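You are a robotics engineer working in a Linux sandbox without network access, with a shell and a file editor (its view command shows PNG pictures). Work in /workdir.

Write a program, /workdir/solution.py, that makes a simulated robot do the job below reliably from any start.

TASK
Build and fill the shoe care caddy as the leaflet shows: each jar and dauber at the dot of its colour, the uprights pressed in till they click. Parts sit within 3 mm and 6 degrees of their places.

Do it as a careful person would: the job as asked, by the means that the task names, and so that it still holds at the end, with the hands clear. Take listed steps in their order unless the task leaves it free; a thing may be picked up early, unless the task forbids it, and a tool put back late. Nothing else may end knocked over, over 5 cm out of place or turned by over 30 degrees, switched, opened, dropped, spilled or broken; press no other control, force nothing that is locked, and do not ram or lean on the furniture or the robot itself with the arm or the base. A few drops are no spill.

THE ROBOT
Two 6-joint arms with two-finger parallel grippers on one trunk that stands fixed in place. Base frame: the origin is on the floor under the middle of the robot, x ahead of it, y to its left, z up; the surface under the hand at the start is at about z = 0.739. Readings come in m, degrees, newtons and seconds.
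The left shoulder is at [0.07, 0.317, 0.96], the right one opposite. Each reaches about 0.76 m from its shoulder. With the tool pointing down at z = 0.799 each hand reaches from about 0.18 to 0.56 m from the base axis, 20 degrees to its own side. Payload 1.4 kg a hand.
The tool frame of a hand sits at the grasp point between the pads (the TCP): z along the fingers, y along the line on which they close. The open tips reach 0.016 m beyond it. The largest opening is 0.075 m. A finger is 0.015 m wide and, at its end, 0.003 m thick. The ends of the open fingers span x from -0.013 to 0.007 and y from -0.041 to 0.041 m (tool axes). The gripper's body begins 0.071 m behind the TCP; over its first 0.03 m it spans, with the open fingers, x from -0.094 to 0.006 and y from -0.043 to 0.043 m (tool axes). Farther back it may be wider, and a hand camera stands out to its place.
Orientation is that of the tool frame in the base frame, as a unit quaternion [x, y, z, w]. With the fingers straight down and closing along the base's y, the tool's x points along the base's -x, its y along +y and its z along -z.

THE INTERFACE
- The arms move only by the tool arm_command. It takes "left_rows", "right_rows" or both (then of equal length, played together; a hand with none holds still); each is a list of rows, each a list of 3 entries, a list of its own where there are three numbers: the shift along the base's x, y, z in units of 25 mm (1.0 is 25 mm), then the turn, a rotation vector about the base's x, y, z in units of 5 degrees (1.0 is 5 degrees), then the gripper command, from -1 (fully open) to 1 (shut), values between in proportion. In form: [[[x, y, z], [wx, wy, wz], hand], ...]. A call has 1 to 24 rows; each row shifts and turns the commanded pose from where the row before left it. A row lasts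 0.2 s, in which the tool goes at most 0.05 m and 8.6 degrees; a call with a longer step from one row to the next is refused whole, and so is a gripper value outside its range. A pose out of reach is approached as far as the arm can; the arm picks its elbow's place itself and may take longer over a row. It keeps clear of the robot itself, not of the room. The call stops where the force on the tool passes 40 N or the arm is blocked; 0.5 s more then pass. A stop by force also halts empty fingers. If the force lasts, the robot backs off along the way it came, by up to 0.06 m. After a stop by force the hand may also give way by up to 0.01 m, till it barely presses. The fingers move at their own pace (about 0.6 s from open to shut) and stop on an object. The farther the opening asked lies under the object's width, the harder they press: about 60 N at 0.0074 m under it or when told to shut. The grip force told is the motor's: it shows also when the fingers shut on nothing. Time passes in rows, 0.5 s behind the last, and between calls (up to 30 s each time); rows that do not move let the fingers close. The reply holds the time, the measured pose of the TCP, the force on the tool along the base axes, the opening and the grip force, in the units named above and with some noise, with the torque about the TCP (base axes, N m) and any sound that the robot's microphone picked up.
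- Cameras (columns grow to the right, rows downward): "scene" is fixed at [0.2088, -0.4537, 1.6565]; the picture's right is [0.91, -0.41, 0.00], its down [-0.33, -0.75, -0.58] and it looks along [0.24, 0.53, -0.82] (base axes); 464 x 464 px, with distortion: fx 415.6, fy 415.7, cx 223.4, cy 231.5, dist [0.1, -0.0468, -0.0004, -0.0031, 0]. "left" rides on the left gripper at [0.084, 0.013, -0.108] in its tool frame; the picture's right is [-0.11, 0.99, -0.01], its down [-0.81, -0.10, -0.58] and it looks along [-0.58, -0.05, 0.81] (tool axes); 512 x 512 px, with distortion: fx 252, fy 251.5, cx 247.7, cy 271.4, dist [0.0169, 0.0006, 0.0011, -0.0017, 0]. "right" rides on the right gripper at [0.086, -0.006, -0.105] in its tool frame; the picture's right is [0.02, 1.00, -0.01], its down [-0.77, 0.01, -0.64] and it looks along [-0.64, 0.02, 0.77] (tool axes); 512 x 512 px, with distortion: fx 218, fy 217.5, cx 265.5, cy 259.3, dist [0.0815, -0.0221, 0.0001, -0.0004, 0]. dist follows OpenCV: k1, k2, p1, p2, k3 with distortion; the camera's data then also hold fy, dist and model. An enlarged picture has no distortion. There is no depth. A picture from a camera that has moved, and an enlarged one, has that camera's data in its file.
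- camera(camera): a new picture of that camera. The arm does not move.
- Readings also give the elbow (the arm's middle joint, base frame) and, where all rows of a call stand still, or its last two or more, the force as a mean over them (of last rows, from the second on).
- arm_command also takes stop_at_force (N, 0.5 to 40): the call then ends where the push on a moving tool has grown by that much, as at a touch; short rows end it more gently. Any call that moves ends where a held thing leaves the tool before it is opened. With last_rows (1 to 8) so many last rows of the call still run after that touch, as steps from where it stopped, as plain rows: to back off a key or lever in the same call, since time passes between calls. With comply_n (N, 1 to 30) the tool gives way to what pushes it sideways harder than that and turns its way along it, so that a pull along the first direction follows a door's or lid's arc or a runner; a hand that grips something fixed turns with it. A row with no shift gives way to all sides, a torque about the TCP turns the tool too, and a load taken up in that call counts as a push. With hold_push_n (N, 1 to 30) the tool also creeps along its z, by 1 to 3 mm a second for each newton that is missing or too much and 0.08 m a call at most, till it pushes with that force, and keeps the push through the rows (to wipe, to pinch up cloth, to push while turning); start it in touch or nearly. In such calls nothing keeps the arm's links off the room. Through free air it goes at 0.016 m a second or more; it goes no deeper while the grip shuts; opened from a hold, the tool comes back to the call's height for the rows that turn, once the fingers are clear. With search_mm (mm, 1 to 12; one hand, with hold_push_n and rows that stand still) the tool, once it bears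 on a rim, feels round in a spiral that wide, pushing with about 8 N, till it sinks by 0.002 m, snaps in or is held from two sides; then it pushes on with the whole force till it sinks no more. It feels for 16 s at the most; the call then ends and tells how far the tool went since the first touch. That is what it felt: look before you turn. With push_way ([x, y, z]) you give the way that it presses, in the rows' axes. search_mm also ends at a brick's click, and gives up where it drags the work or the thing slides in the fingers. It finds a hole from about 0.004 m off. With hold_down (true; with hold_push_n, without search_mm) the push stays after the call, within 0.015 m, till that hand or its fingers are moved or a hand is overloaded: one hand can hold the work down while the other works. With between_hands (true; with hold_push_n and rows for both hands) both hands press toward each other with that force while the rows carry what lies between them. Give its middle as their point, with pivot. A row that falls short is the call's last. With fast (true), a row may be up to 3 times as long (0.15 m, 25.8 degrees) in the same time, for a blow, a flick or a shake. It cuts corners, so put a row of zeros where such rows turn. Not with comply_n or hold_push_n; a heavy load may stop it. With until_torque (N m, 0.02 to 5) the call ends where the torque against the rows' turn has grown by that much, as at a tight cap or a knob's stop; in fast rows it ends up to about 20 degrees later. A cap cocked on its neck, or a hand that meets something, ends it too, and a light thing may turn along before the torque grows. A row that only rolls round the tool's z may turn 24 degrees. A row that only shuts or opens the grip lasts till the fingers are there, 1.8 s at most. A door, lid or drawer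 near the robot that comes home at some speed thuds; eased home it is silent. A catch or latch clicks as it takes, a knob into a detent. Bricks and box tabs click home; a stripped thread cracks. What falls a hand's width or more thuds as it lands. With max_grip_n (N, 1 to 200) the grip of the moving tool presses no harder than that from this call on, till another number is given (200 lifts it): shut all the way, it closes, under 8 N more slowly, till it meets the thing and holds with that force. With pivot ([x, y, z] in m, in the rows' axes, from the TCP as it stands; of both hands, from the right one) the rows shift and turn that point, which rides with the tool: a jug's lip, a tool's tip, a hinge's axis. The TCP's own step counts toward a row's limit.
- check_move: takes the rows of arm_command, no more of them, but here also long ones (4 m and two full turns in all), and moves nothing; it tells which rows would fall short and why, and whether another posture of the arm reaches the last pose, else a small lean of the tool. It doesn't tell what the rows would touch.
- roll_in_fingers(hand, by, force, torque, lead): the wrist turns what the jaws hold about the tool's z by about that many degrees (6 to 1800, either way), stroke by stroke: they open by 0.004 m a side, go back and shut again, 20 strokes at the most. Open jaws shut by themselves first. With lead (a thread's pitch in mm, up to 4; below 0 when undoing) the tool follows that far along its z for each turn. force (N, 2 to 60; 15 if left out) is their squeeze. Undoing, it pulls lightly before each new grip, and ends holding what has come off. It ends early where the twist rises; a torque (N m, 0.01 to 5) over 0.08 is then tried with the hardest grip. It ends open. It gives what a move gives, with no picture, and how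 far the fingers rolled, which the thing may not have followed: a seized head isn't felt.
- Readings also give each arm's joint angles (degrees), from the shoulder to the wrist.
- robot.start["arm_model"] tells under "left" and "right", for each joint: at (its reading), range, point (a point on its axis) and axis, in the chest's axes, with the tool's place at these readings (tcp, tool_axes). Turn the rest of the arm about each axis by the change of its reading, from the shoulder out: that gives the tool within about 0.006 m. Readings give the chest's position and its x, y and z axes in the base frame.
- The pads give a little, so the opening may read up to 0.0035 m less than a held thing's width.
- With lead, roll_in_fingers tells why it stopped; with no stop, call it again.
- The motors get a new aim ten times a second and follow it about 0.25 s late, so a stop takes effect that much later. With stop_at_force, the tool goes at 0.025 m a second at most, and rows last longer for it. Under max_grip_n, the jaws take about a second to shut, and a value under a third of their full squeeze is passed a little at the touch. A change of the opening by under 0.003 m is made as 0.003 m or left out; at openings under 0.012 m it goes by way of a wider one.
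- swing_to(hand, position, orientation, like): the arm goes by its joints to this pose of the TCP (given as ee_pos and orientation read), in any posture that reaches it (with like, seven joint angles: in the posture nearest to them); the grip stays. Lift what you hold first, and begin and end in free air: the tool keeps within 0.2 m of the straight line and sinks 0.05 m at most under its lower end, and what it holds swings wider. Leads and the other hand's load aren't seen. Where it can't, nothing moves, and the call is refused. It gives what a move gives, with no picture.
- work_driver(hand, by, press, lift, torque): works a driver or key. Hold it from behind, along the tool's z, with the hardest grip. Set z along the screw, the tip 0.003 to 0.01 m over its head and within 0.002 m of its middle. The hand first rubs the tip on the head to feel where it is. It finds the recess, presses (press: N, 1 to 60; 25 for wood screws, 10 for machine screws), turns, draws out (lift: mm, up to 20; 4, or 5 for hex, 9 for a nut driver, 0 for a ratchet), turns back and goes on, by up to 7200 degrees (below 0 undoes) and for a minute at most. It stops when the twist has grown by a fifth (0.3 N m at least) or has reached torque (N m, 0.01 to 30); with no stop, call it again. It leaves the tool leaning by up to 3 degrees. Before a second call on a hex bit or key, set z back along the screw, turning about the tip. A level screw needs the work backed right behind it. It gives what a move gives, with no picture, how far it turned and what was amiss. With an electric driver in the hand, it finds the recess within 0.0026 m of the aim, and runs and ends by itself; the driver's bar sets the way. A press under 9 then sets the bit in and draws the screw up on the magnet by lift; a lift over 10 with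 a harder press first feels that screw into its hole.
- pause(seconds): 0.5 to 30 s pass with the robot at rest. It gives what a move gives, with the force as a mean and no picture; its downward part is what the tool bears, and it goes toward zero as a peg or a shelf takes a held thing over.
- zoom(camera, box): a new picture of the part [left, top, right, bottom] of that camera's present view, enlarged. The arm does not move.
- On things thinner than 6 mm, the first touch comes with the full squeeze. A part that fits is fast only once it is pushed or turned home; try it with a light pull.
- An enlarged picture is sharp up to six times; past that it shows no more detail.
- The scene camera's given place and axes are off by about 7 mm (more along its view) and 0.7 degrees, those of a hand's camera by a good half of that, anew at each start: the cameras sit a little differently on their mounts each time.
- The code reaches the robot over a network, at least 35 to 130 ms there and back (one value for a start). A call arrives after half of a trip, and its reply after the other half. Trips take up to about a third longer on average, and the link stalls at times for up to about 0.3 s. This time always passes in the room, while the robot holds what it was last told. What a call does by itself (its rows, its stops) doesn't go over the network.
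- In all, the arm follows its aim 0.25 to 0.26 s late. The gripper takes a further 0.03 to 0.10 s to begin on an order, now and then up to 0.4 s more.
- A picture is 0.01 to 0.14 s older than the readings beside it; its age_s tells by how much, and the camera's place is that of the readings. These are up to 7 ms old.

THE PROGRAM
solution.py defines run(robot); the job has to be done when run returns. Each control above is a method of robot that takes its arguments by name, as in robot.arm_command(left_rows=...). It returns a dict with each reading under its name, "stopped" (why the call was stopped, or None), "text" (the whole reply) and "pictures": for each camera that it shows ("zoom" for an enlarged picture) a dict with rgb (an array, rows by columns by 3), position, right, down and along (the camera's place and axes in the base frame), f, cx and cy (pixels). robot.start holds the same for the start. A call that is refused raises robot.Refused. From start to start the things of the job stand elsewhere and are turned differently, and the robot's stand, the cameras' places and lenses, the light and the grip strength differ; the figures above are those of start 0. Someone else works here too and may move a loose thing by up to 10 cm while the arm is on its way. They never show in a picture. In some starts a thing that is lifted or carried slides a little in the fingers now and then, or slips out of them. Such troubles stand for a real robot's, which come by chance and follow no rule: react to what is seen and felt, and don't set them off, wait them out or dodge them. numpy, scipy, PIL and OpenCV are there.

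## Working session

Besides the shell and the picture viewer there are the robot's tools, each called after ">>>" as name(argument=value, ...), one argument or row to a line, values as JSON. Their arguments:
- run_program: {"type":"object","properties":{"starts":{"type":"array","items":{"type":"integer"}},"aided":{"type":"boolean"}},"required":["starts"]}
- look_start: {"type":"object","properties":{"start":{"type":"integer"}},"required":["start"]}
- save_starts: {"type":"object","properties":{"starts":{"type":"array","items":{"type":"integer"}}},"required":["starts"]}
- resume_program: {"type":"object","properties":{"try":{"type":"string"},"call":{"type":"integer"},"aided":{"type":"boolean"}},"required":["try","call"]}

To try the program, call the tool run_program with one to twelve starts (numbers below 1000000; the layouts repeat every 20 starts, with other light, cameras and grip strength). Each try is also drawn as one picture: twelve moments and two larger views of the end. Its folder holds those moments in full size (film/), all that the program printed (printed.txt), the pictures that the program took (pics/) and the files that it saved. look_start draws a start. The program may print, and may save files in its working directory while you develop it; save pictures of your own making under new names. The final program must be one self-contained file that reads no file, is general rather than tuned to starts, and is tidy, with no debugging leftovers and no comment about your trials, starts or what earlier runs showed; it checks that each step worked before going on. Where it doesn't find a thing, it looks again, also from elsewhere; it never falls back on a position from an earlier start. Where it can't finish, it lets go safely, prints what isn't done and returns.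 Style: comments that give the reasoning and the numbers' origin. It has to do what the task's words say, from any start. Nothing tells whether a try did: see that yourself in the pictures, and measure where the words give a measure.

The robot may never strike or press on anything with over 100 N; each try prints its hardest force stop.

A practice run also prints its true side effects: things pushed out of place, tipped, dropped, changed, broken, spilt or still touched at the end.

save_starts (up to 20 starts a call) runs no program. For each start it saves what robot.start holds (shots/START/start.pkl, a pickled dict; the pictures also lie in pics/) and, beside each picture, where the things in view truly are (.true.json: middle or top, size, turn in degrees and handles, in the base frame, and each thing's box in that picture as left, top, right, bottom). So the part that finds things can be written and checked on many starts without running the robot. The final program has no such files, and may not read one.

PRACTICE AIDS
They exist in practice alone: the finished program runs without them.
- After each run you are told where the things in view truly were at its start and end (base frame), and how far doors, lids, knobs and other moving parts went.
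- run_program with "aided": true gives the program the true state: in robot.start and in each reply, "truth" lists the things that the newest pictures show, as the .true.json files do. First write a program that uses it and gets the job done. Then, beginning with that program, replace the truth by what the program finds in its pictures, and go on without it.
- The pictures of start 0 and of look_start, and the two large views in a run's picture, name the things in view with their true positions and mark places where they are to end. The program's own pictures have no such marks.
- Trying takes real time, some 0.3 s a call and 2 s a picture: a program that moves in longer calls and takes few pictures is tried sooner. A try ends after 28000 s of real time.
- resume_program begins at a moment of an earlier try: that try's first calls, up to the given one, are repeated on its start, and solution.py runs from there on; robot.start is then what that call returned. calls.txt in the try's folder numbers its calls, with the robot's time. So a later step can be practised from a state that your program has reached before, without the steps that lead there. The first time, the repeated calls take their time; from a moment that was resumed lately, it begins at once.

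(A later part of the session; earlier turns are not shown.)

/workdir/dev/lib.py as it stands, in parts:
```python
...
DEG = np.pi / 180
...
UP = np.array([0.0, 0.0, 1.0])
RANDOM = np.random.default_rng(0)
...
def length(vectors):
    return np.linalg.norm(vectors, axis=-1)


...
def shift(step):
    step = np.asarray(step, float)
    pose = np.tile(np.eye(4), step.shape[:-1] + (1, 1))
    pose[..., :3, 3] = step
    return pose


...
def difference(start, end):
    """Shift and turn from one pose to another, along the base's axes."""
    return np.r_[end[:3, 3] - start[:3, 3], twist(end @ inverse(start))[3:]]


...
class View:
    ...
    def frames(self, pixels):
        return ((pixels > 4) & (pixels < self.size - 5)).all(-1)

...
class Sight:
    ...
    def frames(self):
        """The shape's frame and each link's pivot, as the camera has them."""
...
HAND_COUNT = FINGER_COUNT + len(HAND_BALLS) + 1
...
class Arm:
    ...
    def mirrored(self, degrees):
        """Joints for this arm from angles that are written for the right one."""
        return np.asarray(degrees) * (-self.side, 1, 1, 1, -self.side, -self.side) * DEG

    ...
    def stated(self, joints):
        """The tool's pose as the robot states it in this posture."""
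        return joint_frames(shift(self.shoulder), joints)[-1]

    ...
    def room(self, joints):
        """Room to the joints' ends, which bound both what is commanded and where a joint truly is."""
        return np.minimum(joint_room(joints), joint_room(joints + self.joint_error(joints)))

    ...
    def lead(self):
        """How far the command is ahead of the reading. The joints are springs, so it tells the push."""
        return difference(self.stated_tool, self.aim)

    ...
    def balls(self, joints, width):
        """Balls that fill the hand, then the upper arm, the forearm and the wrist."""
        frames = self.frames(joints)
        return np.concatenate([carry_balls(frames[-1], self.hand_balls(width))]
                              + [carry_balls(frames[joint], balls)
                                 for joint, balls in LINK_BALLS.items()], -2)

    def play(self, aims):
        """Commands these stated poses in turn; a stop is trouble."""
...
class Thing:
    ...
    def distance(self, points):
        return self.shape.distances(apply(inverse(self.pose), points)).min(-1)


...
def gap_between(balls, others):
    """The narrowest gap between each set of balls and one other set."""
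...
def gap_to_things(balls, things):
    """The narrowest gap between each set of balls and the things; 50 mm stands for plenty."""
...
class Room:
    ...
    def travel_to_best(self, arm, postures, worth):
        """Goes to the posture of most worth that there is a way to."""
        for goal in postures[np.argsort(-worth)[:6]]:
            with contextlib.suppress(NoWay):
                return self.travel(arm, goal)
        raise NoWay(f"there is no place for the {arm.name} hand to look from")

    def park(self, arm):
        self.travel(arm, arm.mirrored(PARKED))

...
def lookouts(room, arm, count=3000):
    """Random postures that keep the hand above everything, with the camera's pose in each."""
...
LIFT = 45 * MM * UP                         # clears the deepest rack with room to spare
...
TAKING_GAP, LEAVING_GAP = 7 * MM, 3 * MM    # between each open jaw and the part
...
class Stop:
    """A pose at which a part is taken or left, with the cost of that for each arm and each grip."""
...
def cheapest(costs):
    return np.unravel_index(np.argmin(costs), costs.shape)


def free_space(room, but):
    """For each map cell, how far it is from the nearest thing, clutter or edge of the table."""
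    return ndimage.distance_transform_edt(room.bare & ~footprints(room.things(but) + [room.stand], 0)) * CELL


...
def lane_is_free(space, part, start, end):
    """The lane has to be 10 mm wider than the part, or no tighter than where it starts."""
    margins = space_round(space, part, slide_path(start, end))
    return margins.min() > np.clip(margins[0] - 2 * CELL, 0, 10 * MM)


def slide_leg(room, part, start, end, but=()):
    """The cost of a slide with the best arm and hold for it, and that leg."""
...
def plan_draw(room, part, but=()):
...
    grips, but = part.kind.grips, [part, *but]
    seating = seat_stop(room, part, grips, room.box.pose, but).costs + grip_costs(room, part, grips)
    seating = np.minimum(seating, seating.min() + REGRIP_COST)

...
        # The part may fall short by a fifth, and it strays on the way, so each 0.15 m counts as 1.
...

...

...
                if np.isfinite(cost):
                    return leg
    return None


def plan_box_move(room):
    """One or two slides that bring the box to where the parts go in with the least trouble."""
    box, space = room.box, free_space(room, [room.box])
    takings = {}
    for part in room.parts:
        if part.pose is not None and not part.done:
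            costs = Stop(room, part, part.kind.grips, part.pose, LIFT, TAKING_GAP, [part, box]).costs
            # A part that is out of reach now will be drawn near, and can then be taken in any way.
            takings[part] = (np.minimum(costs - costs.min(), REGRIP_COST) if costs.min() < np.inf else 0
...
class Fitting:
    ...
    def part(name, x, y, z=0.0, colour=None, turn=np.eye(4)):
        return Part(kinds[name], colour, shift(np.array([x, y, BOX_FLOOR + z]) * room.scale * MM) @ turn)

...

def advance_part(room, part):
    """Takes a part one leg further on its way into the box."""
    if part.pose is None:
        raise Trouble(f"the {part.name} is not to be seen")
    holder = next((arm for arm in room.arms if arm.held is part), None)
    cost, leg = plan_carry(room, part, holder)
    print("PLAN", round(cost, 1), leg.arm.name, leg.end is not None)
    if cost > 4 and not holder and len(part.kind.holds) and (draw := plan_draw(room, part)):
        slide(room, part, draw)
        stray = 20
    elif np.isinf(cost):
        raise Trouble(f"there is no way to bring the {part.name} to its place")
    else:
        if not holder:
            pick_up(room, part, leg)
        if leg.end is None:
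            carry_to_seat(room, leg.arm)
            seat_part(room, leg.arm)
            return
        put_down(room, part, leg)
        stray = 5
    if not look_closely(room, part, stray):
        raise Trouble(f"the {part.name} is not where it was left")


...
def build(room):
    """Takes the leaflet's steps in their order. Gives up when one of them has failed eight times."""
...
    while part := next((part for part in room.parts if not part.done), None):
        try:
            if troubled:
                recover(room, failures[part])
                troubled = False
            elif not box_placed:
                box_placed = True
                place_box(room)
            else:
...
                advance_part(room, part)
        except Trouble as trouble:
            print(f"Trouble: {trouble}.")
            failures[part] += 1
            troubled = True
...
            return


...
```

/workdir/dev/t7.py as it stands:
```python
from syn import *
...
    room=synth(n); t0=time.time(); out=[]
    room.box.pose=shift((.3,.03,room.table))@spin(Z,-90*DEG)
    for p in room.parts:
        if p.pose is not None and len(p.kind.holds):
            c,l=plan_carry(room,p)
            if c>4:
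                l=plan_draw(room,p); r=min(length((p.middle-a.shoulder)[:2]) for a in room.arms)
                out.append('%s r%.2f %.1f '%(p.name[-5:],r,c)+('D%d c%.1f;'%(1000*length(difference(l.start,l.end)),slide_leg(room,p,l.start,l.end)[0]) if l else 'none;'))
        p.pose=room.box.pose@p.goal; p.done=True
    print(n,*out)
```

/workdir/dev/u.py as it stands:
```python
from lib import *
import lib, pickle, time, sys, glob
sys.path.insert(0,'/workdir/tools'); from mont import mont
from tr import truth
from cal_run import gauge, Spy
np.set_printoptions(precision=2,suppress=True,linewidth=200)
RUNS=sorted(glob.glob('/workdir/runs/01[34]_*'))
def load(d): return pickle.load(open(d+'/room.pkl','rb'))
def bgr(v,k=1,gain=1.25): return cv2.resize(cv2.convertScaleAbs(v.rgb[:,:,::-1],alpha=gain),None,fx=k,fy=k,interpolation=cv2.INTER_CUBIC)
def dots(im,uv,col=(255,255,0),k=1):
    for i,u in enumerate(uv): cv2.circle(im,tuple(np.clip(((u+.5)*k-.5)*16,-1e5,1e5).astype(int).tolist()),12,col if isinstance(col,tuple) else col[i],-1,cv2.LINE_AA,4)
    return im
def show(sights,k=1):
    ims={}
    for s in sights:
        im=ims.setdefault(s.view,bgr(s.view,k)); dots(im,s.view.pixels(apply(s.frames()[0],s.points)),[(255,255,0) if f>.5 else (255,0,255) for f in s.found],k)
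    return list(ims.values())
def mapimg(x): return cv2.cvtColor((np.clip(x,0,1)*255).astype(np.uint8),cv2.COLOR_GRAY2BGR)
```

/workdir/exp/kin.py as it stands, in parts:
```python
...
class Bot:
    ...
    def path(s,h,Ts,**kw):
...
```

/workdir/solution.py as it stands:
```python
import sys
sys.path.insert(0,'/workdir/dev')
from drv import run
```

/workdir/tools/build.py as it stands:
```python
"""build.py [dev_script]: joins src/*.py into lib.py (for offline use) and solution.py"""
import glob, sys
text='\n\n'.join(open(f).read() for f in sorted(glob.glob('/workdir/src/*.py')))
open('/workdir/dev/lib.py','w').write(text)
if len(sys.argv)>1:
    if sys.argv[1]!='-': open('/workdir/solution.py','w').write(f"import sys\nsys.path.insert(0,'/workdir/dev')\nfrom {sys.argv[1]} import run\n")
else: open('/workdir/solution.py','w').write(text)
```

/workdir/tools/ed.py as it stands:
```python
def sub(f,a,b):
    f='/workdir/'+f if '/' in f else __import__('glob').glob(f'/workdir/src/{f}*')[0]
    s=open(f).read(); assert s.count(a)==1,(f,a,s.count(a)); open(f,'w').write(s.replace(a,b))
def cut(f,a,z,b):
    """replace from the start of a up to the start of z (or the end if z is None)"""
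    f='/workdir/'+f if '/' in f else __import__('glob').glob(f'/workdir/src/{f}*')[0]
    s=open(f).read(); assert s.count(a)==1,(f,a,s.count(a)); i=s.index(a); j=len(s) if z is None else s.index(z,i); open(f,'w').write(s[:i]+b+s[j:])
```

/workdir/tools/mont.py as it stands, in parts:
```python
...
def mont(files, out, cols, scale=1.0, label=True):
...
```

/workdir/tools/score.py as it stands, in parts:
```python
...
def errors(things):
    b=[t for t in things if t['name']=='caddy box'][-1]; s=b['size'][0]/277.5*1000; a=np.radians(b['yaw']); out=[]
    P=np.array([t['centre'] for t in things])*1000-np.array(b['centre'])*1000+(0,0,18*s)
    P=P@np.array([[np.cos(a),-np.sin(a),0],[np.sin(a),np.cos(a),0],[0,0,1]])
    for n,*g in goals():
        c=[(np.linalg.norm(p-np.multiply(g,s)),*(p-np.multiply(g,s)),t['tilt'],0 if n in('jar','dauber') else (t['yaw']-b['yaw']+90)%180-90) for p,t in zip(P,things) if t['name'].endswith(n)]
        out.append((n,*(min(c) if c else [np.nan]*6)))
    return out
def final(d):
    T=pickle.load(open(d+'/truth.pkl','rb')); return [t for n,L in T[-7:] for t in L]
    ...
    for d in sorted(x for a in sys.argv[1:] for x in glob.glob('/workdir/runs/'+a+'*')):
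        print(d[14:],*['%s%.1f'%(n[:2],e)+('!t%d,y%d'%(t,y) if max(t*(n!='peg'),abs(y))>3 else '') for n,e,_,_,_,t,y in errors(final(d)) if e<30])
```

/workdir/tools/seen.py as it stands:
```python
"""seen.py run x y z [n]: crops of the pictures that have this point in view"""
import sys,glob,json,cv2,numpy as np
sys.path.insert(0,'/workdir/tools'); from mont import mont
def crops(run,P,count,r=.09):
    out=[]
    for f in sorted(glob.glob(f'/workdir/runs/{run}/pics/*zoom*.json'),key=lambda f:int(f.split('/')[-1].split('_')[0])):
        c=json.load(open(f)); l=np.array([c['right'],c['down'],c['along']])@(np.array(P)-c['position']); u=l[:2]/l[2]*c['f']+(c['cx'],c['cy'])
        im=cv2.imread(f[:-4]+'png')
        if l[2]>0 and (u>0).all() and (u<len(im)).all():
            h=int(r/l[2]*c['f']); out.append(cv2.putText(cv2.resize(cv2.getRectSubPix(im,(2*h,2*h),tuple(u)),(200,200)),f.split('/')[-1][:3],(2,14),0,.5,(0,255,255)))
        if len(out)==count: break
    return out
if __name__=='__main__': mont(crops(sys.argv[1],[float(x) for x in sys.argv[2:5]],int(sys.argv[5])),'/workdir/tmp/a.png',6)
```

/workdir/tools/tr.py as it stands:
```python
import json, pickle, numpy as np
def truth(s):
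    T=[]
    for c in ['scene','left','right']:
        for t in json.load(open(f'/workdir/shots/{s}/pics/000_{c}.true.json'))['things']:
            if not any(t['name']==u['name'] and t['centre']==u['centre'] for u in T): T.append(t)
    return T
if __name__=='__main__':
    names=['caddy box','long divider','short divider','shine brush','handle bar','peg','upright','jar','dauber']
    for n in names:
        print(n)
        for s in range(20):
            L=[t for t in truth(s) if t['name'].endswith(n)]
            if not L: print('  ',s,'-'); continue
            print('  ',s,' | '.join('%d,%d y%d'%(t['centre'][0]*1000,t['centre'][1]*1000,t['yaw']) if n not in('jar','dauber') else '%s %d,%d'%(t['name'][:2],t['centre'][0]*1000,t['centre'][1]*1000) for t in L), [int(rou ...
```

View /workdir/tmp/a.png

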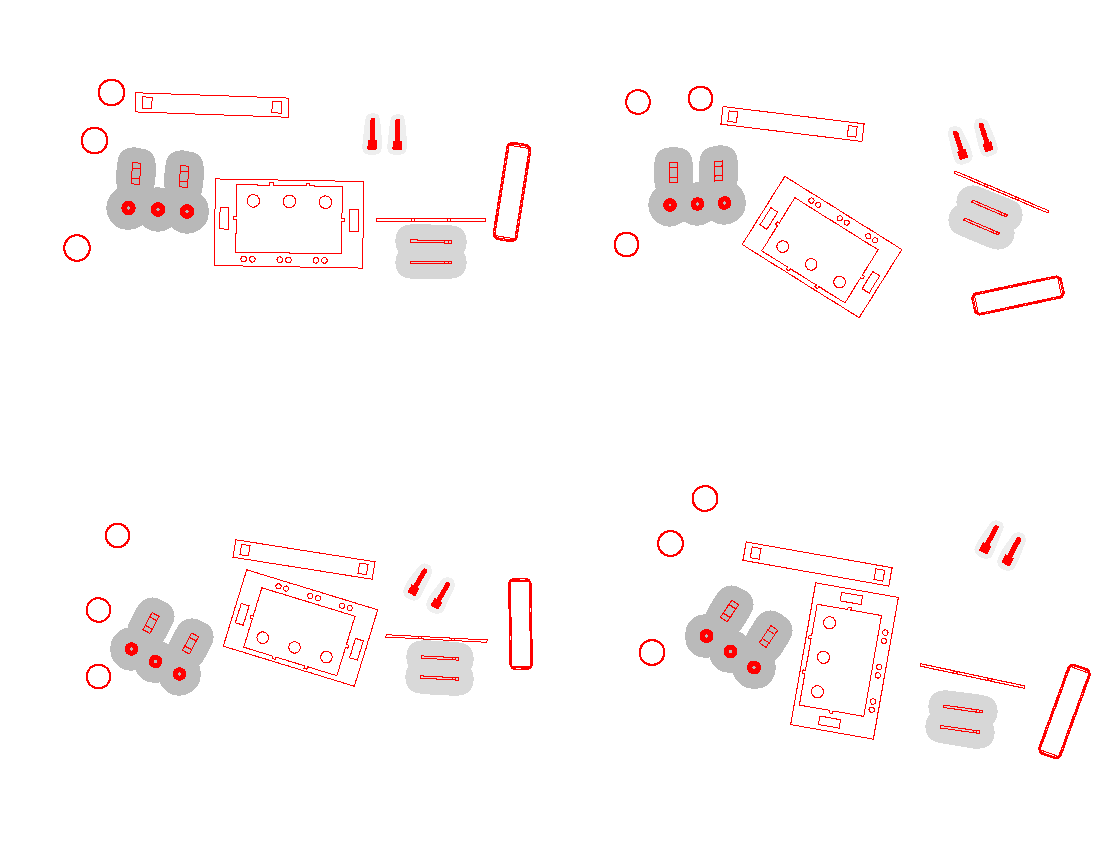

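```bash
cd /workdir && cat > /tmp/e.py <<'E'
import sys; sys.path.insert(0,'/workdir/tools')
from ed import *
cut('65','    def cost_after(step','def plan_box_move','''    def cost_of(way, but=None):
        # The part may fall short by a fifth, and it strays on the way, so each 0.15 m counts as 1.
        end = shift(0.2 * (way[-2] - way[-1])[:3, 3]) @ way[-1]
        return ((Stop(room, part, grips, end, LIFT, TAKING_GAP, but).costs + seating).min()
                + len(way) + length(np.diff(way, axis=0)[:, :3, 3]).sum() / 0.15)

    def onward(way, count):
        steps = RANDOM.uniform(-0.25, (0.03, 0.25, 0), (count, 3)) * (1, 1, 0)
        return [[*way, end] for end in shift(steps[length(steps) > 0.04]) @ way[-1]
                if lane_is_free(space, part, way[-1], end)]

    space, present_cost = free_space(room, but), cost_of([part.pose, part.pose], but)
    straight = onward([part.pose], 300)
    for ways in (straight, (bent for way in straight[:25] for bent in onward(way, 30))):
        for way in sorted(ways, key=cost_of)[:20]:
            if cost_of(way, but) + 2 < present_cost:
                cost, leg = slide_leg(room, part, *way[:2], but)
                if np.isfinite(cost):
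                    return leg
    return None


''')
sub('65','"""A slide that brings a far part within easy reach, or None if none would help."""','"""The first of one or two slides that bring a far part within easy reach, or None."""')
sub('80','''    failures, troubled, box_placed = collections.Counter(), False, False
''','''    failures, legs = collections.Counter(), collections.Counter()
    troubled = box_placed = False
''')
sub('80','''                advance_part(room, part)
''','''                legs[part] += 1
                advance_part(room, part)
''')
sub('80','''            if failures[part] == 8:
                return
''','''        if failures[part] == 8 or legs[part] == 20:
            return
''')
sub('tools/L',"out.append('%d'%(e*100) if e>.78 else '(%s)'%l[6:])","out.append('.' if e>.78 else '(%s%d)'%(''.join(x[:2] for x in l[6:].split(' 0')[0].split()),e*100))")
sub('tools/L',"out.append('{%s}'%l[:260])","out.append('{%s}'%l.replace('Trouble: the ','').replace('stopped in ','')[:260 if 'CRASH' in l else 64])")
sub('tools/L',"print(d[14:],*out)","print(d[14:],' '.join(out).replace('. ','.')[:int(os.environ.get('N',1100))])")
sub('tools/score.py',"in errors(final(d))])","in errors(final(d)) if e<30])")
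E
python /tmp/e.py; python tools/build.py drv; cd dev; sed -i 's/for n in range(20):/for n in map(int,sys.argv[1:] or range(20)):/' t7.py; time python t7.py 4 9 15 17
```

```text
4 bar r0.66 inf D234 c1.2;
9 k jar r0.68 7.0 D172 c3.1; bar r0.63 6.1 D142 c0.9;
15 brush r0.61 4.1 none; d jar r0.69 7.8 D206 c1.9;
17 brush r0.69 6.1 none;
real	0m31.676s
user	0m52.916s
sys	0m1.557s
```

>>> run_program(
  starts=[1,2,3,4],
  aided=true,
)

```text
start 1: the program ran to its end; ended at 2849 s after 2311 calls; force stops 1, the hardest at 40 N; side effects: none; picture: runs/021_start1/film.png
truly, at the start (base frame, m): caddy box middle [0.427, 0.195, 0.759], turned -11.0 degrees; long divider middle [0.418, -0.138, 0.76], turned -128.0 degrees; short divider middle [0.355, -0.089, 0.76], turned 142.0 degrees; short divider middle [0.387, -0.114, 0.76], turned -39.0 degrees; shine brush middle [0.38, -0.285, 0.763], turned 9.0 degrees; handle bar middle [0.626, 0.277, 0.749], turned 81.0 degrees; black cream jar middle [0.558, 0.591, 0.763], turned -75.0 degrees; black cream dauber middle [0.453, 0.395, 0.795], turned -53.0 degrees; brown cream jar middle [0.61, 0.493, 0.763], turned -37.0 degrees; brown cream dauber middle [0.436, 0.446, 0.795], turned -169.0 degrees; red cream jar middle [0.364, 0.578, 0.763], turned -92.0 degrees; red cream dauber middle [0.469, 0.343, 0.795], turned -106.0 degrees; peg middle [0.635, -0.059, 0.753], turned -86.0 degrees; peg middle [0.639, -0.108, 0.753], turned -86.0 degrees; upright middle [0.5, 0.457, 0.82], turned 108.0 degrees; upright middle [0.527, 0.372, 0.82], turned -73.0 degrees
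truly, at the end (base frame, m): caddy box middle [0.338, 0.066, 0.759], turned 13.0 degrees; long divider middle [0.339, 0.058, 0.763], turned -167.0 degrees; short divider middle [0.313, 0.022, 0.763], turned 14.0 degrees; short divider middle [0.379, 0.038, 0.763], turned 14.0 degrees; shine brush middle [0.331, 0.088, 0.771], turned 14.0 degrees; handle bar middle [0.626, 0.277, 0.749], turned 81.0 degrees; black cream jar middle [0.283, 0.01, 0.771], turned -166.0 degrees; black cream dauber middle [0.258, 0.116, 0.798], turned -65.0 degrees; brown cream jar middle [0.347, 0.026, 0.771], turned -49.0 degrees; brown cream dauber middle [0.323, 0.131, 0.798], turned 168.0 degrees; red cream jar middle [0.412, 0.039, 0.771], turned -10.0 degrees; red cream dauber middle [0.388, 0.146, 0.798], turned -80.0 degrees; peg middle [0.635, -0.059, 0.753], turned -86.0 degrees; peg middle [0.639, -0.108, 0.753], turned -86.0 degrees; upright middle [0.223, 0.03, 0.825], turned 13.0 degrees; upright middle [0.644, 0.536, 0.821], turned -28.0 degrees

start 2: the program ran to its end; ended at 2327 s after 1967 calls; force stops 0; side effects: none; picture: runs/021_start2/film.png
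truly, at the start (base frame, m): caddy box middle [0.398, -0.025, 0.749], turned -39.0 degrees; long divider middle [0.384, -0.28, 0.75], turned -133.0 degrees; short divider middle [0.325, -0.223, 0.75], turned 137.0 degrees; short divider middle [0.355, -0.252, 0.75], turned 137.0 degrees; shine brush middle [0.702, -0.375, 0.754], turned -109.0 degrees; handle bar middle [0.601, -0.061, 0.739], turned -94.0 degrees; black cream jar middle [0.383, 0.399, 0.754], turned -88.0 degrees; black cream dauber middle [0.536, 0.311, 0.786], turned 132.0 degrees; brown cream jar middle [0.769, 0.323, 0.754], turned -99.0 degrees; brown cream dauber middle [0.52, 0.257, 0.786], turned 61.0 degrees; red cream jar middle [0.527, 0.41, 0.754], turned 26.0 degrees; red cream dauber middle [0.504, 0.203, 0.786], turned -38.0 degrees; peg middle [0.524, -0.255, 0.743], turned -107.0 degrees; peg middle [0.508, -0.307, 0.743], turned -107.0 degrees; upright middle [0.597, 0.283, 0.812], turned 74.0 degrees; upright middle [0.571, 0.194, 0.812], turned 74.0 degrees
truly, at the end (base frame, m): caddy box middle [0.314, 0.032, 0.749], turned 53.0 degrees; long divider middle [0.321, 0.027, 0.753], turned -127.0 degrees; short divider middle [0.324, -0.019, 0.753], turned 53.0 degrees; short divider middle [0.366, 0.036, 0.753], turned 53.0 degrees; shine brush middle [0.293, 0.048, 0.762], turned 53.0 degrees; handle bar middle [0.32, 0.027, 0.865], turned -127.0 degrees; black cream jar middle [0.306, -0.047, 0.762], turned 145.0 degrees; black cream dauber middle [0.217, 0.018, 0.789], turned 51.0 degrees; brown cream jar middle [0.349, 0.007, 0.762], turned -104.0 degrees; brown cream dauber middle [0.258, 0.074, 0.789], turned 9.0 degrees; red cream jar middle [0.389, 0.061,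 0.762], turned -42.0 degrees; red cream dauber middle [0.3, 0.128, 0.789], turned -45.0 degrees; peg middle [0.252, -0.077, 0.878], turned 54.0 degrees; peg middle [0.399, 0.123, 0.878], turned 53.0 degrees; upright middle [0.246, -0.072, 0.816], turned 53.0 degrees; upright middle [0.395, 0.126, 0.816], turned 53.0 degrees

start 3: the program ran to its end; ended at 1330 s after 913 calls; force stops 0; side effects: none; picture: runs/021_start3/film.png
truly, at the start (base frame, m): caddy box middle [0.417, -0.036, 0.755], turned -97.0 degrees; long divider middle [0.507, -0.284, 0.756], turned -93.0 degrees; short divider middle [0.431, -0.274, 0.756], turned 177.0 degrees; short divider middle [0.469, -0.276, 0.756], turned 177.0 degrees; shine brush middle [0.53, -0.473, 0.759], turned -5.0 degrees; handle bar middle [0.659, -0.019, 0.745], turned 126.0 degrees; black cream jar middle [0.382, 0.341, 0.759], turned 37.0 degrees; black cream dauber middle [0.419, 0.237, 0.789], turned 57.0 degrees; brown cream jar middle [0.561, 0.359, 0.759], turned 168.0 degrees; brown cream dauber middle [0.374, 0.208, 0.789], turned -3.0 degrees; red cream jar middle [0.801, 0.28, 0.759], turned 137.0 degrees; red cream dauber middle [0.464, 0.265, 0.789], turned 14.0 degrees; peg middle [0.628, -0.297, 0.749], turned -90.0 degrees; peg middle [0.628, -0.348, 0.749], turned -90.0 degrees; upright middle [0.489, 0.207, 0.814], turned 32.0 degrees; upright middle [0.416, 0.161, 0.814], turned 32.0 degrees
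truly, at the end (base frame, m): caddy box middle [0.416, -0.036, 0.755], turned -97.0 degrees; long divider middle [0.408, -0.035, 0.758], turned -97.0 degrees; short divider middle [0.384, 0.001, 0.758], turned -97.0 degrees; short divider middle [0.376, -0.064, 0.758], turned -98.0 degrees; shine brush middle [0.443, -0.035, 0.767], turned 83.0 degrees; handle bar middle [0.659, -0.019, 0.745], turned 126.0 degrees; black cream jar middle [0.382, 0.341, 0.759], turned 37.0 degrees; black cream dauber middle [0.419, 0.237, 0.789], turned 57.0 degrees; brown cream jar middle [0.561, 0.359, 0.759], turned 168.0 degrees; brown cream dauber middle [0.374, 0.208, 0.789], turned -3.0 degrees; red cream jar middle [0.801, 0.28, 0.759], turned 137.0 degrees; red cream dauber middle [0.464, 0.265, 0.789], turned 14.0 degrees; peg middle [0.628, -0.297, 0.749], turned -90.0 degrees; peg middle [0.628, -0.348, 0.749], turned -90.0 degrees; upright middle [0.489, 0.207, 0.814], turned 32.0 degrees; upright middle [0.416, 0.161, 0.814], turned 32.0 degrees

start 4: the program ran to its end; ended at 1664 s after 891 calls; force stops 0; side effects: none; picture: runs/021_start4/film.png
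truly, at the start (base frame, m): caddy box middle [0.462, -0.029, 0.754], turned 89.0 degrees; long divider middle [0.469, -0.313, 0.755], turned -90.0 degrees; short divider middle [0.384, -0.313, 0.755], turned -180.0 degrees; short divider middle [0.426, -0.313, 0.755], turned 179.0 degrees; shine brush middle [0.525, -0.475, 0.759], turned 171.0 degrees; handle bar middle [0.699, 0.125, 0.744], turned 88.0 degrees; black cream jar middle [0.413, 0.395, 0.759], turned 107.0 degrees; black cream dauber middle [0.486, 0.175, 0.793], turned -103.0 degrees; brown cream jar middle [0.628, 0.36, 0.759], turned 34.0 degrees; brown cream dauber middle [0.493, 0.292, 0.793], turned 17.0 degrees; red cream jar middle [0.724, 0.326, 0.759], turned -93.0 degrees; red cream dauber middle [0.49, 0.233, 0.793], turned -170.0 degrees; peg middle [0.641, -0.196, 0.747], turned -91.0 degrees; peg middle [0.64, -0.246, 0.747], turned -91.0 degrees; upright middle [0.562, 0.277, 0.82], turned 86.0 degrees; upright middle [0.556, 0.181, 0.82], turned 86.0 degrees
truly, at the end (base frame, m): caddy box middle [0.396, -0.048, 0.754], turned 5.0 degrees; long divider middle [0.469, -0.313, 0.755], turned -90.0 degrees; short divider middle [0.384, -0.313, 0.755], turned -180.0 degrees; short divider middle [0.426, -0.313, 0.755], turned 179.0 degrees; shine brush middle [0.525, -0.475, 0.759], turned 171.0 degrees; handle bar middle [0.699, 0.125, 0.744], turned 88.0 degrees; black cream jar middle [0.413, 0.395, 0.759], turned 107.0 degrees; black cream dauber middle [0.486, 0.175, 0.793], turned -103.0 degrees; brown cream jar middle [0.628, 0.36, 0.759], turned 34.0 degrees; brown cream dauber middle [0.493, 0.292, 0.793], turned 17.0 degrees; red cream jar middle [0.724, 0.326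, 0.759], turned -93.0 degrees; red cream dauber middle [0.49, 0.233, 0.793], turned -170.0 degrees; peg middle [0.641, -0.196, 0.747], turned -91.0 degrees; peg middle [0.64, -0.246, 0.747], turned -91.0 degrees; upright middle [0.562, 0.277, 0.82], turned 87.0 degrees; upright middle [0.556, 0.181, 0.82], turned 86.0 degrees
```

```bash
cd /workdir && tools/L 021
```

```text
021_start1 ...............{BOX 680 16.897952871143268 [6.2 6.3 6.3 6.3 6.3]} .|219di R0.9 (SEATED 0.94 [-0.6 1.8 0.4 2.6 0.1 -0.] True) |324di L1.3 |383di R1.0 |430br R3.5 (SEATED 0.84 [-1.2 0.5 1.5 1.3 0.2 0.2] True) |660ja L3.8 {box is not where it was.} |739ja L2.1 {box is not where it was.} |803ja L2.0 {black jar hangs up 54 mm short of its seat.} {!! 967 row 4 (left hand): the arm was blocked (forearm on the ro} {left arm was stopped: row 4 (left hand): the arm was blocked (fo} ...|1030ja L1.9 |1085ja L2.9 |1223ja L1.9 (LAST LOOK 0.2 [ 0.-2.9 -0.1 -0.1 -0.-0.]) {red jar is not where it was.} {!! 1264 row 5 (left hand): the arm was blocked; the commanded po} {left arm was stopped: row 5 (left hand): the arm was blocked; th} (reja12) (blda11) (brda26) (reda19) (up35) (up13) ......|1358ja L2.2 |1460da L2.4 {box is not where it was.} |1514da L1.2 {box is not where it was.} |1564da L1.2 {box is not where it was.} {Trouble: there is no place to lay the black dauber.} |1634da L1.2 |1701da L1.0 |1763da L2.8 |1974up L2.3 {box is not where it was.} (bo25) (bo18) (bo14) (bo11) {box is not to be found
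lo0.9 br2.4 sh1.0 up2.0 sh0.6 ja1.6 da0.7 ja0.5 da0.7 ja2.4 da0.7
021_start2 ..........(lodi48) (lodi36) (lodi62) ....(lodi50) (lodi64) (lodi35) {BOX 669 16.428609663614992 [7.7 7.7 7.8 7.8 7.8]} .|242di {long divider is not to be seen.} .|274di R0.9 |346di R0.9 |419di R0.9 |496br Linf .|521br R3.3 (SEATED 0.81 [ 1.3 0.9 1.9 1.-0.1 0.1] True) {brush does not sit in its place.} |640br Linf {Trouble: there is no way to bring the brush to its place.} |672br L5.0 {brush hangs up 3 mm short of its seat.} |933br L2.8 (SEATED 0.81 [-0.7 -0.3 1.6 1.1 -0.1 -0.3] True) |1042ja L1.4 |1102ja L9.2via {Trouble: there is no clear way for the left arm.} |1130ja L9.2via .|1156ja L2.2 |1212ja L2.8 |1323da L0.9 (SEATED 0.8 [ 0.3 0.4 2.1 0.6 -0.1 0.] True) |1382da L0.9 |1458da L1.0 |1531up L1.2 (SEATED 0.9 [-1.-1.9 1.3 -0.7 0.4 0.3] True) |1625up L1.1 (SEATED 0.92 [-0.1 -0.4 1.9 -0.2 0.2 0.2] True) |1745ba R6.2 .|1764ba R2.4 |1823pe R2.6 |1888pe R2.5 {The caddy is built and filled.}
lo0.5 br1.0 ba0.7 sh0.5 up0.3 pe1.3 sh0.9 up0.5 pe2.1 ja1.7 da0.8 ja1.4 da0.3 ja1.0 da1.3
021_start3 ...............{BOX 340 7.325261259216228 [4.6 4.9 5.5.5.1]} |192di R1.0 |267di R1.2 |334di R1.1 |405br R3.8 (LAST LOOK 0.09 [-0.7 -2.9 -0.2 -0.1 0.0.2]) {brush is not where it was.} (br26) .|446br R4.0 (SEATED 0.81 [ 4.7 -2.1.7 0.6 0.1 0.5] True) {brush does not sit in its place.} .|665br Linf {Trouble: there is no way to bring the brush to its place.} |706br Linf {Trouble: there is no way to bring the brush to its place.} |753br Linf {Trouble: there is no way to bring the brush to its place.} .|803br Linf {Trouble: there is no way to bring the brush to its place.} ..|861br Linf {Trouble: there is no way to bring the brush to its place.} |909br Linf {Trouble: there is no way to bring the brush to its place.} {Not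 done: brush, black jar, brown jar, red jar, black dauber, br}
lo0.7 br5.1 sh0.8 sh0.8
021_start4 (up39) (up38) (up33) (up43) (up30) (up38) ...(brja63) (brja33) (brja37) ....(lodi0) (lodi0) (lodi69) ....(up39) (up45) (up40) (up36) (up41) (up37) (brja77) (lodi0) (lodi64) (lodi54) {BOX 368 13.056308172040811 [5.3 5.3 5.3 5.3 5.3]} ..|317di {long divider is not to be seen.} ....(up41) (up31) (up40) .(up48) (up49) (up53) |392di R2.2 {jaws closed to 0 mm, which is not the long divider.} (brja52) .(up39) (up36) (up44) (brja63) (brja53) (brja32) (up38) (up44) (brja72) |520di R2.9 {Trouble: there is no clear way for the right arm.} ..(up62) (up31) (up23) .|601di R8.3via (LAST LOOK 0 [ 0.0.0.-0.-0.-0.]) {long divider is not where it was.} (lodi0) ...(lodi0) (lodi74) |700di Linf {Trouble: there is no way to bring the long divider to its place.} (lodi0) ...(lodi68) .|793di L1.3 {jaws closed to 0 mm, which is not the long divider.} .{!! 876 row 8 (left hand): the arm was blocked (upper arm on some} {left arm was stopped: row 8 (left hand): the arm was blocked (up} {!! 881 row 1 (right hand): the arm was blocked (arm near the rob} {right arm was stopped: row 1 (right hand): the arm was blocke
021_start4
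```

```bash
cd /workdir && cat > tools/P <<'E'
#!/usr/bin/env python3
"""P run scale cols n...: montage of the pictures (or wN / rN overlays, or fN film frames) of these calls"""
import sys,glob,cv2
sys.path.insert(0,'/workdir/tools'); from mont import mont
d=glob.glob('/workdir/runs/'+sys.argv[1])[0]; calls=[l.split() for l in open(d+'/calls.txt')]
pics=[int(c[0]) for c in calls if c[0].isdigit() and c[-1] in('zoom','camera')]
ims=[]
for a in sys.argv[4:]:
    if a[0] in 'wr': f=min(glob.glob(d+'/%s[0-9]*.jpg'%a[0]),key=lambda f:abs(int(f[-8:-4])-int(a[1:])))
    elif a[0]=='f': f=sorted(glob.glob(d+'/film/*'))[int(a[1:])]
    else: f=min(glob.glob(d+'/pics/*.png'),key=lambda f:abs(int(f.split('/')[-1].split('_')[0])-int(a)))
    ims.append(cv2.putText(cv2.imread(f),f.split('/')[-1][:5],(4,24),0,.8,(0,255,255),2))
mont(ims,'/workdir/tmp/a.png',int(sys.argv[3]),float(sys.argv[2]))
E
chmod +x tools/P; tools/L 021_start1 660 830 | cut -c1-120 | head -24; grep '!!' runs/021_start[14]/log.txt | cut -c15-140; grep zoom runs/021_start1/calls.txt | awk '($1>660&&$1<720)||($1>1460&&$1<1500)||($1>1974&&$1<2030){printf "%s ",$1}'
```

```text
CHECKPOINT 660 black jar cpu 112
PLAN 3.8 left False
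LAST LOOK 0.97 [ 1.5 0. 2.2 0.1 -0.2 -0. ]
GRASP 48.0 49.5
 687 off 15.2 25.2 60.2 rot -0.9 -1.8 -0.0 push 0 0 0 m 69 79 92 82
 694 off 15.9 25.4 60.1 rot -1.0 -1.9 -0.0 push 0 0 0 m 67 79 93 83
 701 off 15.7 25.4 60.2 rot -0.9 -1.8 -0.0 push -71 -130 -138 m 70 79 93 84
 708 off 15.8 25.4 60.2 rot -0.9 -1.8 -0.0 push -142 -260 -277 m 70 79 94 84
 715 off 17.1 26.2 60.0 rot -1.2 -1.9 -0.0 push -213 -389 -416 m 70 79 94 83
 718 off -1.8 -0.8 54.2 rot -0.5 -0.5 -0.0 push -213 -390 -415 m 74 39 92 22
 724 off 234.6 388.3 474.2 rot -12.4 -25.0 0.5 push 0 0 0 m - -
Trouble: the box is not where it was.
CHECKPOINT 739 black jar cpu 124
PLAN 2.1 left False
 748 off 7.8 15.0 60.0 rot 0.8 -2.7 0.0 push 0 0 0 m 73 80 88 40
 755 off 8.0 14.4 60.2 rot 0.7 -2.7 0.0 push 0 0 0 m 74 81 89 38
 762 off 7.8 14.9 60.0 rot 0.8 -2.7 0.0 push -31 -69 -144 m 73 81 88 37
 769 off 8.1 14.2 60.4 rot 0.7 -2.7 0.0 push -62 -141 -287 m 74 81 88 40
 776 off 7.9 14.3 60.3 rot 0.7 -2.7 0.0 push -93 -209 -433 m 74 81 89 38
 779 off 2.2 2.2 55.7 rot 0.3 -0.3 0.0 push -96 -210 -433 m 78 51 91 44
 784 off 131.3 224.1 494.8 rot 11.5 -41.4 -0.3 push 0 0 0 m - -
Trouble: the box is not where it was.
CHECKPOINT 803 black jar cpu 134
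PLAN 2.0 left False
1/log.txt:!! 967 stopped in row 4 (left hand): the arm was blocked (forearm on the robot's body); the commanded pose is now th
1/log.txt:!! 1264 stopped in row 5 (left hand): the arm was blocked; the commanded pose is now the measured one
1/log.txt:!! 2145 stopped in row 6 (left hand): the force on the tool passed its limit at 40 N (the readings are from after th
4/log.txt:!! 876 stopped in row 8 (left hand): the arm was blocked (upper arm on something outside); the commanded pose is now
4/log.txt:!! 881 stopped in row 1 (right hand): the arm was blocked (arm near the robot's body); the commanded pose is now the
4/log.txt:!! 888 stopped in row 1 (right hand): the arm was blocked (arm near the robot's body); the commanded pose is now the
664 686 687 693 694 700 701 707 708 714 715 717 718 1463 1477 1478 1484 1485 1488 1489 1491 1492 1494 1495 1497 1498 1978 1996 1997 2003 2004 2006 2007 2009 2010 2012 2013 2015 2016 2018 2019 2021 2022 2024 2025 2027 2028 
```

```bash
cd /workdir/dev && cat > mv.py <<'E'
"""mv.py run [a b]: moves of these calls, or those where the lead first grew large"""
from u import *
import gzip
def cp(run,n):
    f=max((f for f in glob.glob(f'/workdir/runs/{run}/cp*.pkl') if int(f.split('cp')[-1][:-4])<=n),key=lambda f:int(f.split('cp')[-1][:-4]),default=None) or min(glob.glob(f'/workdir/runs/{run}/cp*.pkl'),key=len)
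    return pickle.load(gzip.open(f))
if __name__=='__main__':
  for d in sorted(glob.glob('/workdir/runs/'+sys.argv[1]+'*')):
    run=d[14:]; M=pickle.load(open(d+'/moves.pkl','rb')); J={}; last=-99; room=cp(run,9999); print(run)
    for m in M:
        J[m[1]]=m[5]; lead=(m[3]-m[4])/DEG; big=abs(lead[:3]).max()>3.5
        if (int(sys.argv[2])<=m[0]<=int(sys.argv[3])) if len(sys.argv)>2 else big and m[0]-last>25:
            a=room.arms[m[1]=='right']; A=a.balls(m[5],m[8]); B=a.other.balls(J.get(a.other.name,a.other.joints),.01)
            D=length(A[:,None,:3]-B[:,:3])-A[:,None,3]-B[:,3]; i=np.array(cheapest(D))-HAND_COUNT; S=room.stand.distance(A[:,:3])-A[:,3]; S[HAND_COUNT:HAND_COUNT+3]=9
            print(m[0],m[1][0],m[2],'q',*(m[5]/DEG).astype(int),'lead',*lead.round().astype(int),'F%.0f'%length(np.array(m[6])),m[7] or '','arms %d'%(D.min()*1000),*i,'stand %d'%(S.min()*1000),S.argmin()-HAND_COUNT,'tcp',*(a.frames(m[5])[-1][:3,3]*1000).astype(int))
        if big: last=m[0]
E
python mv.py 021; cd ..; tools/P 021_start1 .6 2 w687 w1498 w2028
```

```text
021_start1
680 l 29 q -62 14 36 11 37 -45 lead -3 5 -4 1 -1 1 F2 black jar arms 100 -37 -79 stand 0 -1 tcp 295 0 852
1019 l 22 q -11 26 36 -29 0 -43 lead 2 -8 6 3 0 0 F3  arms 408 11 -18 stand 114 3 tcp 531 173 858
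1704 l 34 q 17 49 -31 66 8 94 lead 0 -1 7 -6 1 0 F5  arms 511 1 -9 stand 64 3 tcp 521 520 886
1803 l 3 q -41 15 39 11 40 -50 lead 0 4 1 -2 0 -2 F4 red dauber arms 86 11 -1 stand 83 -1 tcp 375 120 836
1866 l 3 q -40 17 37 13 35 -49 lead -1 4 1 -3 0 -1 F3 red dauber arms 75 11 -1 stand 84 -1 tcp 375 119 826
1913 l 3 q -39 17 38 11 33 -47 lead -1 4 1 -3 0 -1 F4 red dauber arms 74 11 -1 stand 83 -1 tcp 375 119 824
1976 l 21 q 21 47 -36 50 26 -32 lead 0 0 4 -3 -1 0 F2  arms 516 1 -9 stand 67 3 tcp 560 550 933
2023 l 3 q -59 0 37 17 -6 9 lead -1 4 2 -3 2 -1 F5 upright arms 51 -18 -9 stand 40 -1 tcp 228 -18 902
2060 l 2 q -57 1 41 17 -7 13 lead -1 4 3 6 2 -2 F8 upright arms 56 -18 -9 stand 32 -11 tcp 225 4 874
021_start2
520 r 22 q 16 67 -59 61 -35 50 lead 0 -2 4 -2 0 0 F4  arms 366 6 -20 stand 99 3 tcp 617 -209 857
1137 l 2 q 5 78 -48 2 -11 -8 lead 0 2 -4 2 0 0 F4  arms 486 3 -18 stand 103 3 tcp 749 325 777
1164 l 2 q 7 66 -41 43 -8 19 lead 0 2 -4 3 0 0 F3  arms 488 3 -18 stand 105 3 tcp 607 367 780
1548 l 5 q 0 54 -51 64 -6 13 lead 0 2 -5 3 -1 0 F5 upright arms 449 5 -18 stand 88 3 tcp 588 287 923
1619 l 2 q -65 25 7 38 9 -29 lead 0 4 4 4 -1 0 F19 upright arms 53 -18 -18 stand 44 -1 tcp 236 -68 875
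021_start3
021_start4
396 r 1 q 31 -5 64 32 -2 -50 lead 3 -2 4 4 -2 -2 F1  arms 367 10 -20 stand 24 -9 tcp 203 -269 808
```

View /workdir/tmp/a.png

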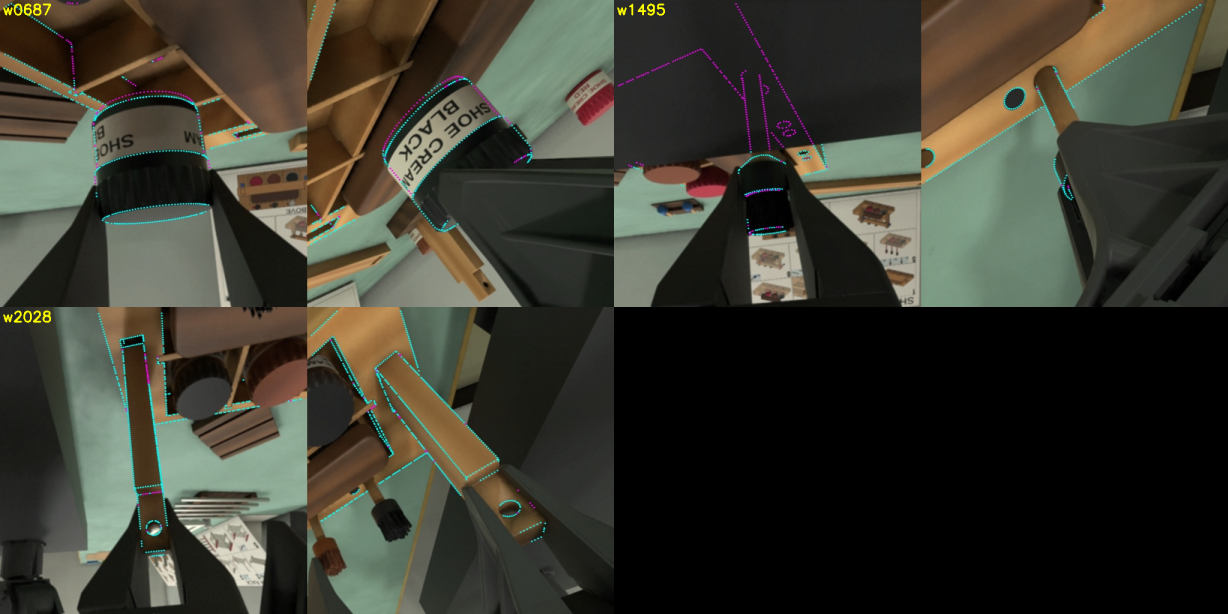

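```bash
cd /workdir && cat > dev/selfx.py <<'E'
import lib, pickle
from lib import *
def rows_to(arm,aims):
    rows=[];P=arm.aim
    for A in aims:
        c=difference(P,A); P=A; rows.append([(c[:3]/.025).tolist(),(c[3:]/5/DEG).tolist(),.9])
    return rows
def run(robot):
    room=Room(robot); room.box.pose=None; out=[]
    for arm in room.arms: arm.opening=.004; arm.play([shift(UP*.04)@arm.aim])
    for arm in room.arms: room.park(arm)
    room.clutter[:]=.17
    for k in range(14):
        arm=room.arms[k%2]; o=arm.other; room.park(arm)
        if k<2: room.park(o)
        else:
            J,C=lookouts(room,o); T=o.frames(J)[-1][:,:3,3]; room.travel_to_best(o,J,-length(T-(.35,0,.95))+RANDOM.uniform(0,.15,len(J)))
        J=arm.mirrored(RANDOM.uniform((-30,-15,-40,-10,-45,-110),(85,50,70,84,45,110),(3000,6))); B=arm.balls(J,.004)
        gap=gap_to_things(B[:,:HAND_COUNT],[room.stand]) if k<2 else gap_between(B,o.balls(o.joints,.004))
        for goal in J[gap<-.01][:60 if k<2 else 25]:
            Q=arm.joints+(goal-arm.joints)*(np.arange(1,25)[:,None]/24)**.7
            try: r=robot.check_move(**{arm.name+'_rows':rows_to(arm,arm.stated(Q))})
            except robot.Refused as e: r={'text':'REFUSED '+str(e)}
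            out.append((k,arm.name,Q,o.joints,{a:b for a,b in r.items() if a not in('pictures','truth')}))
    for a in room.arms: a.robot=None
    pickle.dump((room,out),open('self.pkl','wb'))
E
python tools/build.py selfx
```

```text
(no output)
```

>>> run_program(
  starts=[3],
  aided=true,
)

```text
start 3: the program ran to its end; ended at 133 s after 453 calls; force stops 0; side effects: none; picture: runs/022_start3/film.png
truly, at the start (base frame, m): caddy box middle [0.417, -0.036, 0.755], turned -97.0 degrees; long divider middle [0.507, -0.284, 0.756], turned -93.0 degrees; short divider middle [0.431, -0.274, 0.756], turned 177.0 degrees; short divider middle [0.469, -0.276, 0.756], turned 177.0 degrees; shine brush middle [0.53, -0.473, 0.759], turned -5.0 degrees; handle bar middle [0.659, -0.019, 0.745], turned 126.0 degrees; black cream jar middle [0.382, 0.341, 0.759], turned 37.0 degrees; black cream dauber middle [0.419, 0.237, 0.789], turned 57.0 degrees; brown cream jar middle [0.561, 0.359, 0.759], turned 168.0 degrees; brown cream dauber middle [0.374, 0.208, 0.789], turned -3.0 degrees; red cream jar middle [0.801, 0.28, 0.759], turned 137.0 degrees; red cream dauber middle [0.464, 0.265, 0.789], turned 14.0 degrees; peg middle [0.628, -0.297, 0.749], turned -90.0 degrees; peg middle [0.628, -0.348, 0.749], turned -90.0 degrees; upright middle [0.489, 0.207, 0.814], turned 32.0 degrees; upright middle [0.416, 0.161, 0.814], turned 32.0 degrees
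truly, at the end (base frame, m): caddy box middle [0.417, -0.036, 0.755], turned -97.0 degrees; long divider middle [0.507, -0.284, 0.756], turned -93.0 degrees; short divider middle [0.431, -0.274, 0.756], turned 177.0 degrees; short divider middle [0.469, -0.276, 0.756], turned 177.0 degrees; shine brush middle [0.53, -0.473, 0.759], turned -5.0 degrees; handle bar middle [0.659, -0.019, 0.745], turned 126.0 degrees; black cream jar middle [0.382, 0.341, 0.759], turned 37.0 degrees; black cream dauber middle [0.419, 0.237, 0.789], turned 57.0 degrees; brown cream jar middle [0.561, 0.359, 0.759], turned 168.0 degrees; brown cream dauber middle [0.374, 0.208, 0.789], turned -3.0 degrees; red cream jar middle [0.801, 0.28, 0.759], turned 137.0 degrees; red cream dauber middle [0.464, 0.265, 0.789], turned 14.0 degrees; peg middle [0.628, -0.297, 0.749], turned -90.0 degrees; peg middle [0.628, -0.348, 0.749], turned -90.0 degrees; upright middle [0.489, 0.207, 0.814], turned 32.0 degrees; upright middle [0.416, 0.161, 0.814], turned 32.0 degrees
```

```bash
cd /workdir/dev && python - <<'E'
from u import *
import re
room,out=pickle.load(open('../runs/022_start3/self.pkl','rb'))
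print(list(out[0][4])); 
for i in (0,130,200): print(out[i][4]['text'][:700],'\n')
print(collections.Counter(w for o in out for w in re.findall(r'\(([a-z][^)]*)\)',o[4]['text'])).most_common(8))
E
```

```text
['stopped', 'text', 'left hand would fall short']
left hand would fall short: row 13, 14, 15, 16, 17, 18, 19, 20, 21, 22, 23, 24 (row 13: the arm would meet the robot's body; short by 0.016 m and 4.0 degrees; no clear posture reaches the last pose from here) 

left hand would fall short: row 22, 23, 24 (row 22: the arm would meet the other arm; short by 0.012 m and 2.0 degrees; no clear posture reaches the last pose from here) 

right hand would fall short: row 6, 7, 8, 9, 10, 11, 12, 13, 14, 15, 16, 17, 18, 19, 20, 21, 22, 23, 24 (row 6: the arm would meet the other arm; short by 0.012 m and 4.0 degrees; no clear posture reaches the last pose from here; it does with the tool turned by [3.0, -13.0, -6.0] degrees about the base axes) 

[('row 7: the arm would meet the other arm; short by 0.011 m and 2.0 degrees; no clear posture reaches the last pose from here', 4), ("row 14: the arm would meet the robot's body; short by 0.008 m and 2.0 degrees; no clear posture reaches the last pose from here", 3), ("row 15: the arm would meet the robot's body; short by 0.007 m and 2.0 degrees; no clear posture reaches the last pose from here", 3), ('row 8: the arm would meet the other arm; short by 0.011 m and 1.0 degrees; no clear posture reaches the last pose from here', 3), ("row 18: the arm would meet the robot's body; short by 0.009 m and 3.0 degrees; no clear posture reaches the last pose from here", 2), ("row 22: the arm would meet the robot's body; short by 0.005 m and 1.0 degrees; no clear posture reaches the last pose from here", 2), ("row 14: the arm would meet the robot's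 body; short by 0.01 m and 4.0 degrees; no clear posture reaches the last pose from here", 2), ("row 10: the arm would meet the robot's body; short by 0.01 m and 2.0 degrees; no clear posture reaches the last pose from here", 2)]
```

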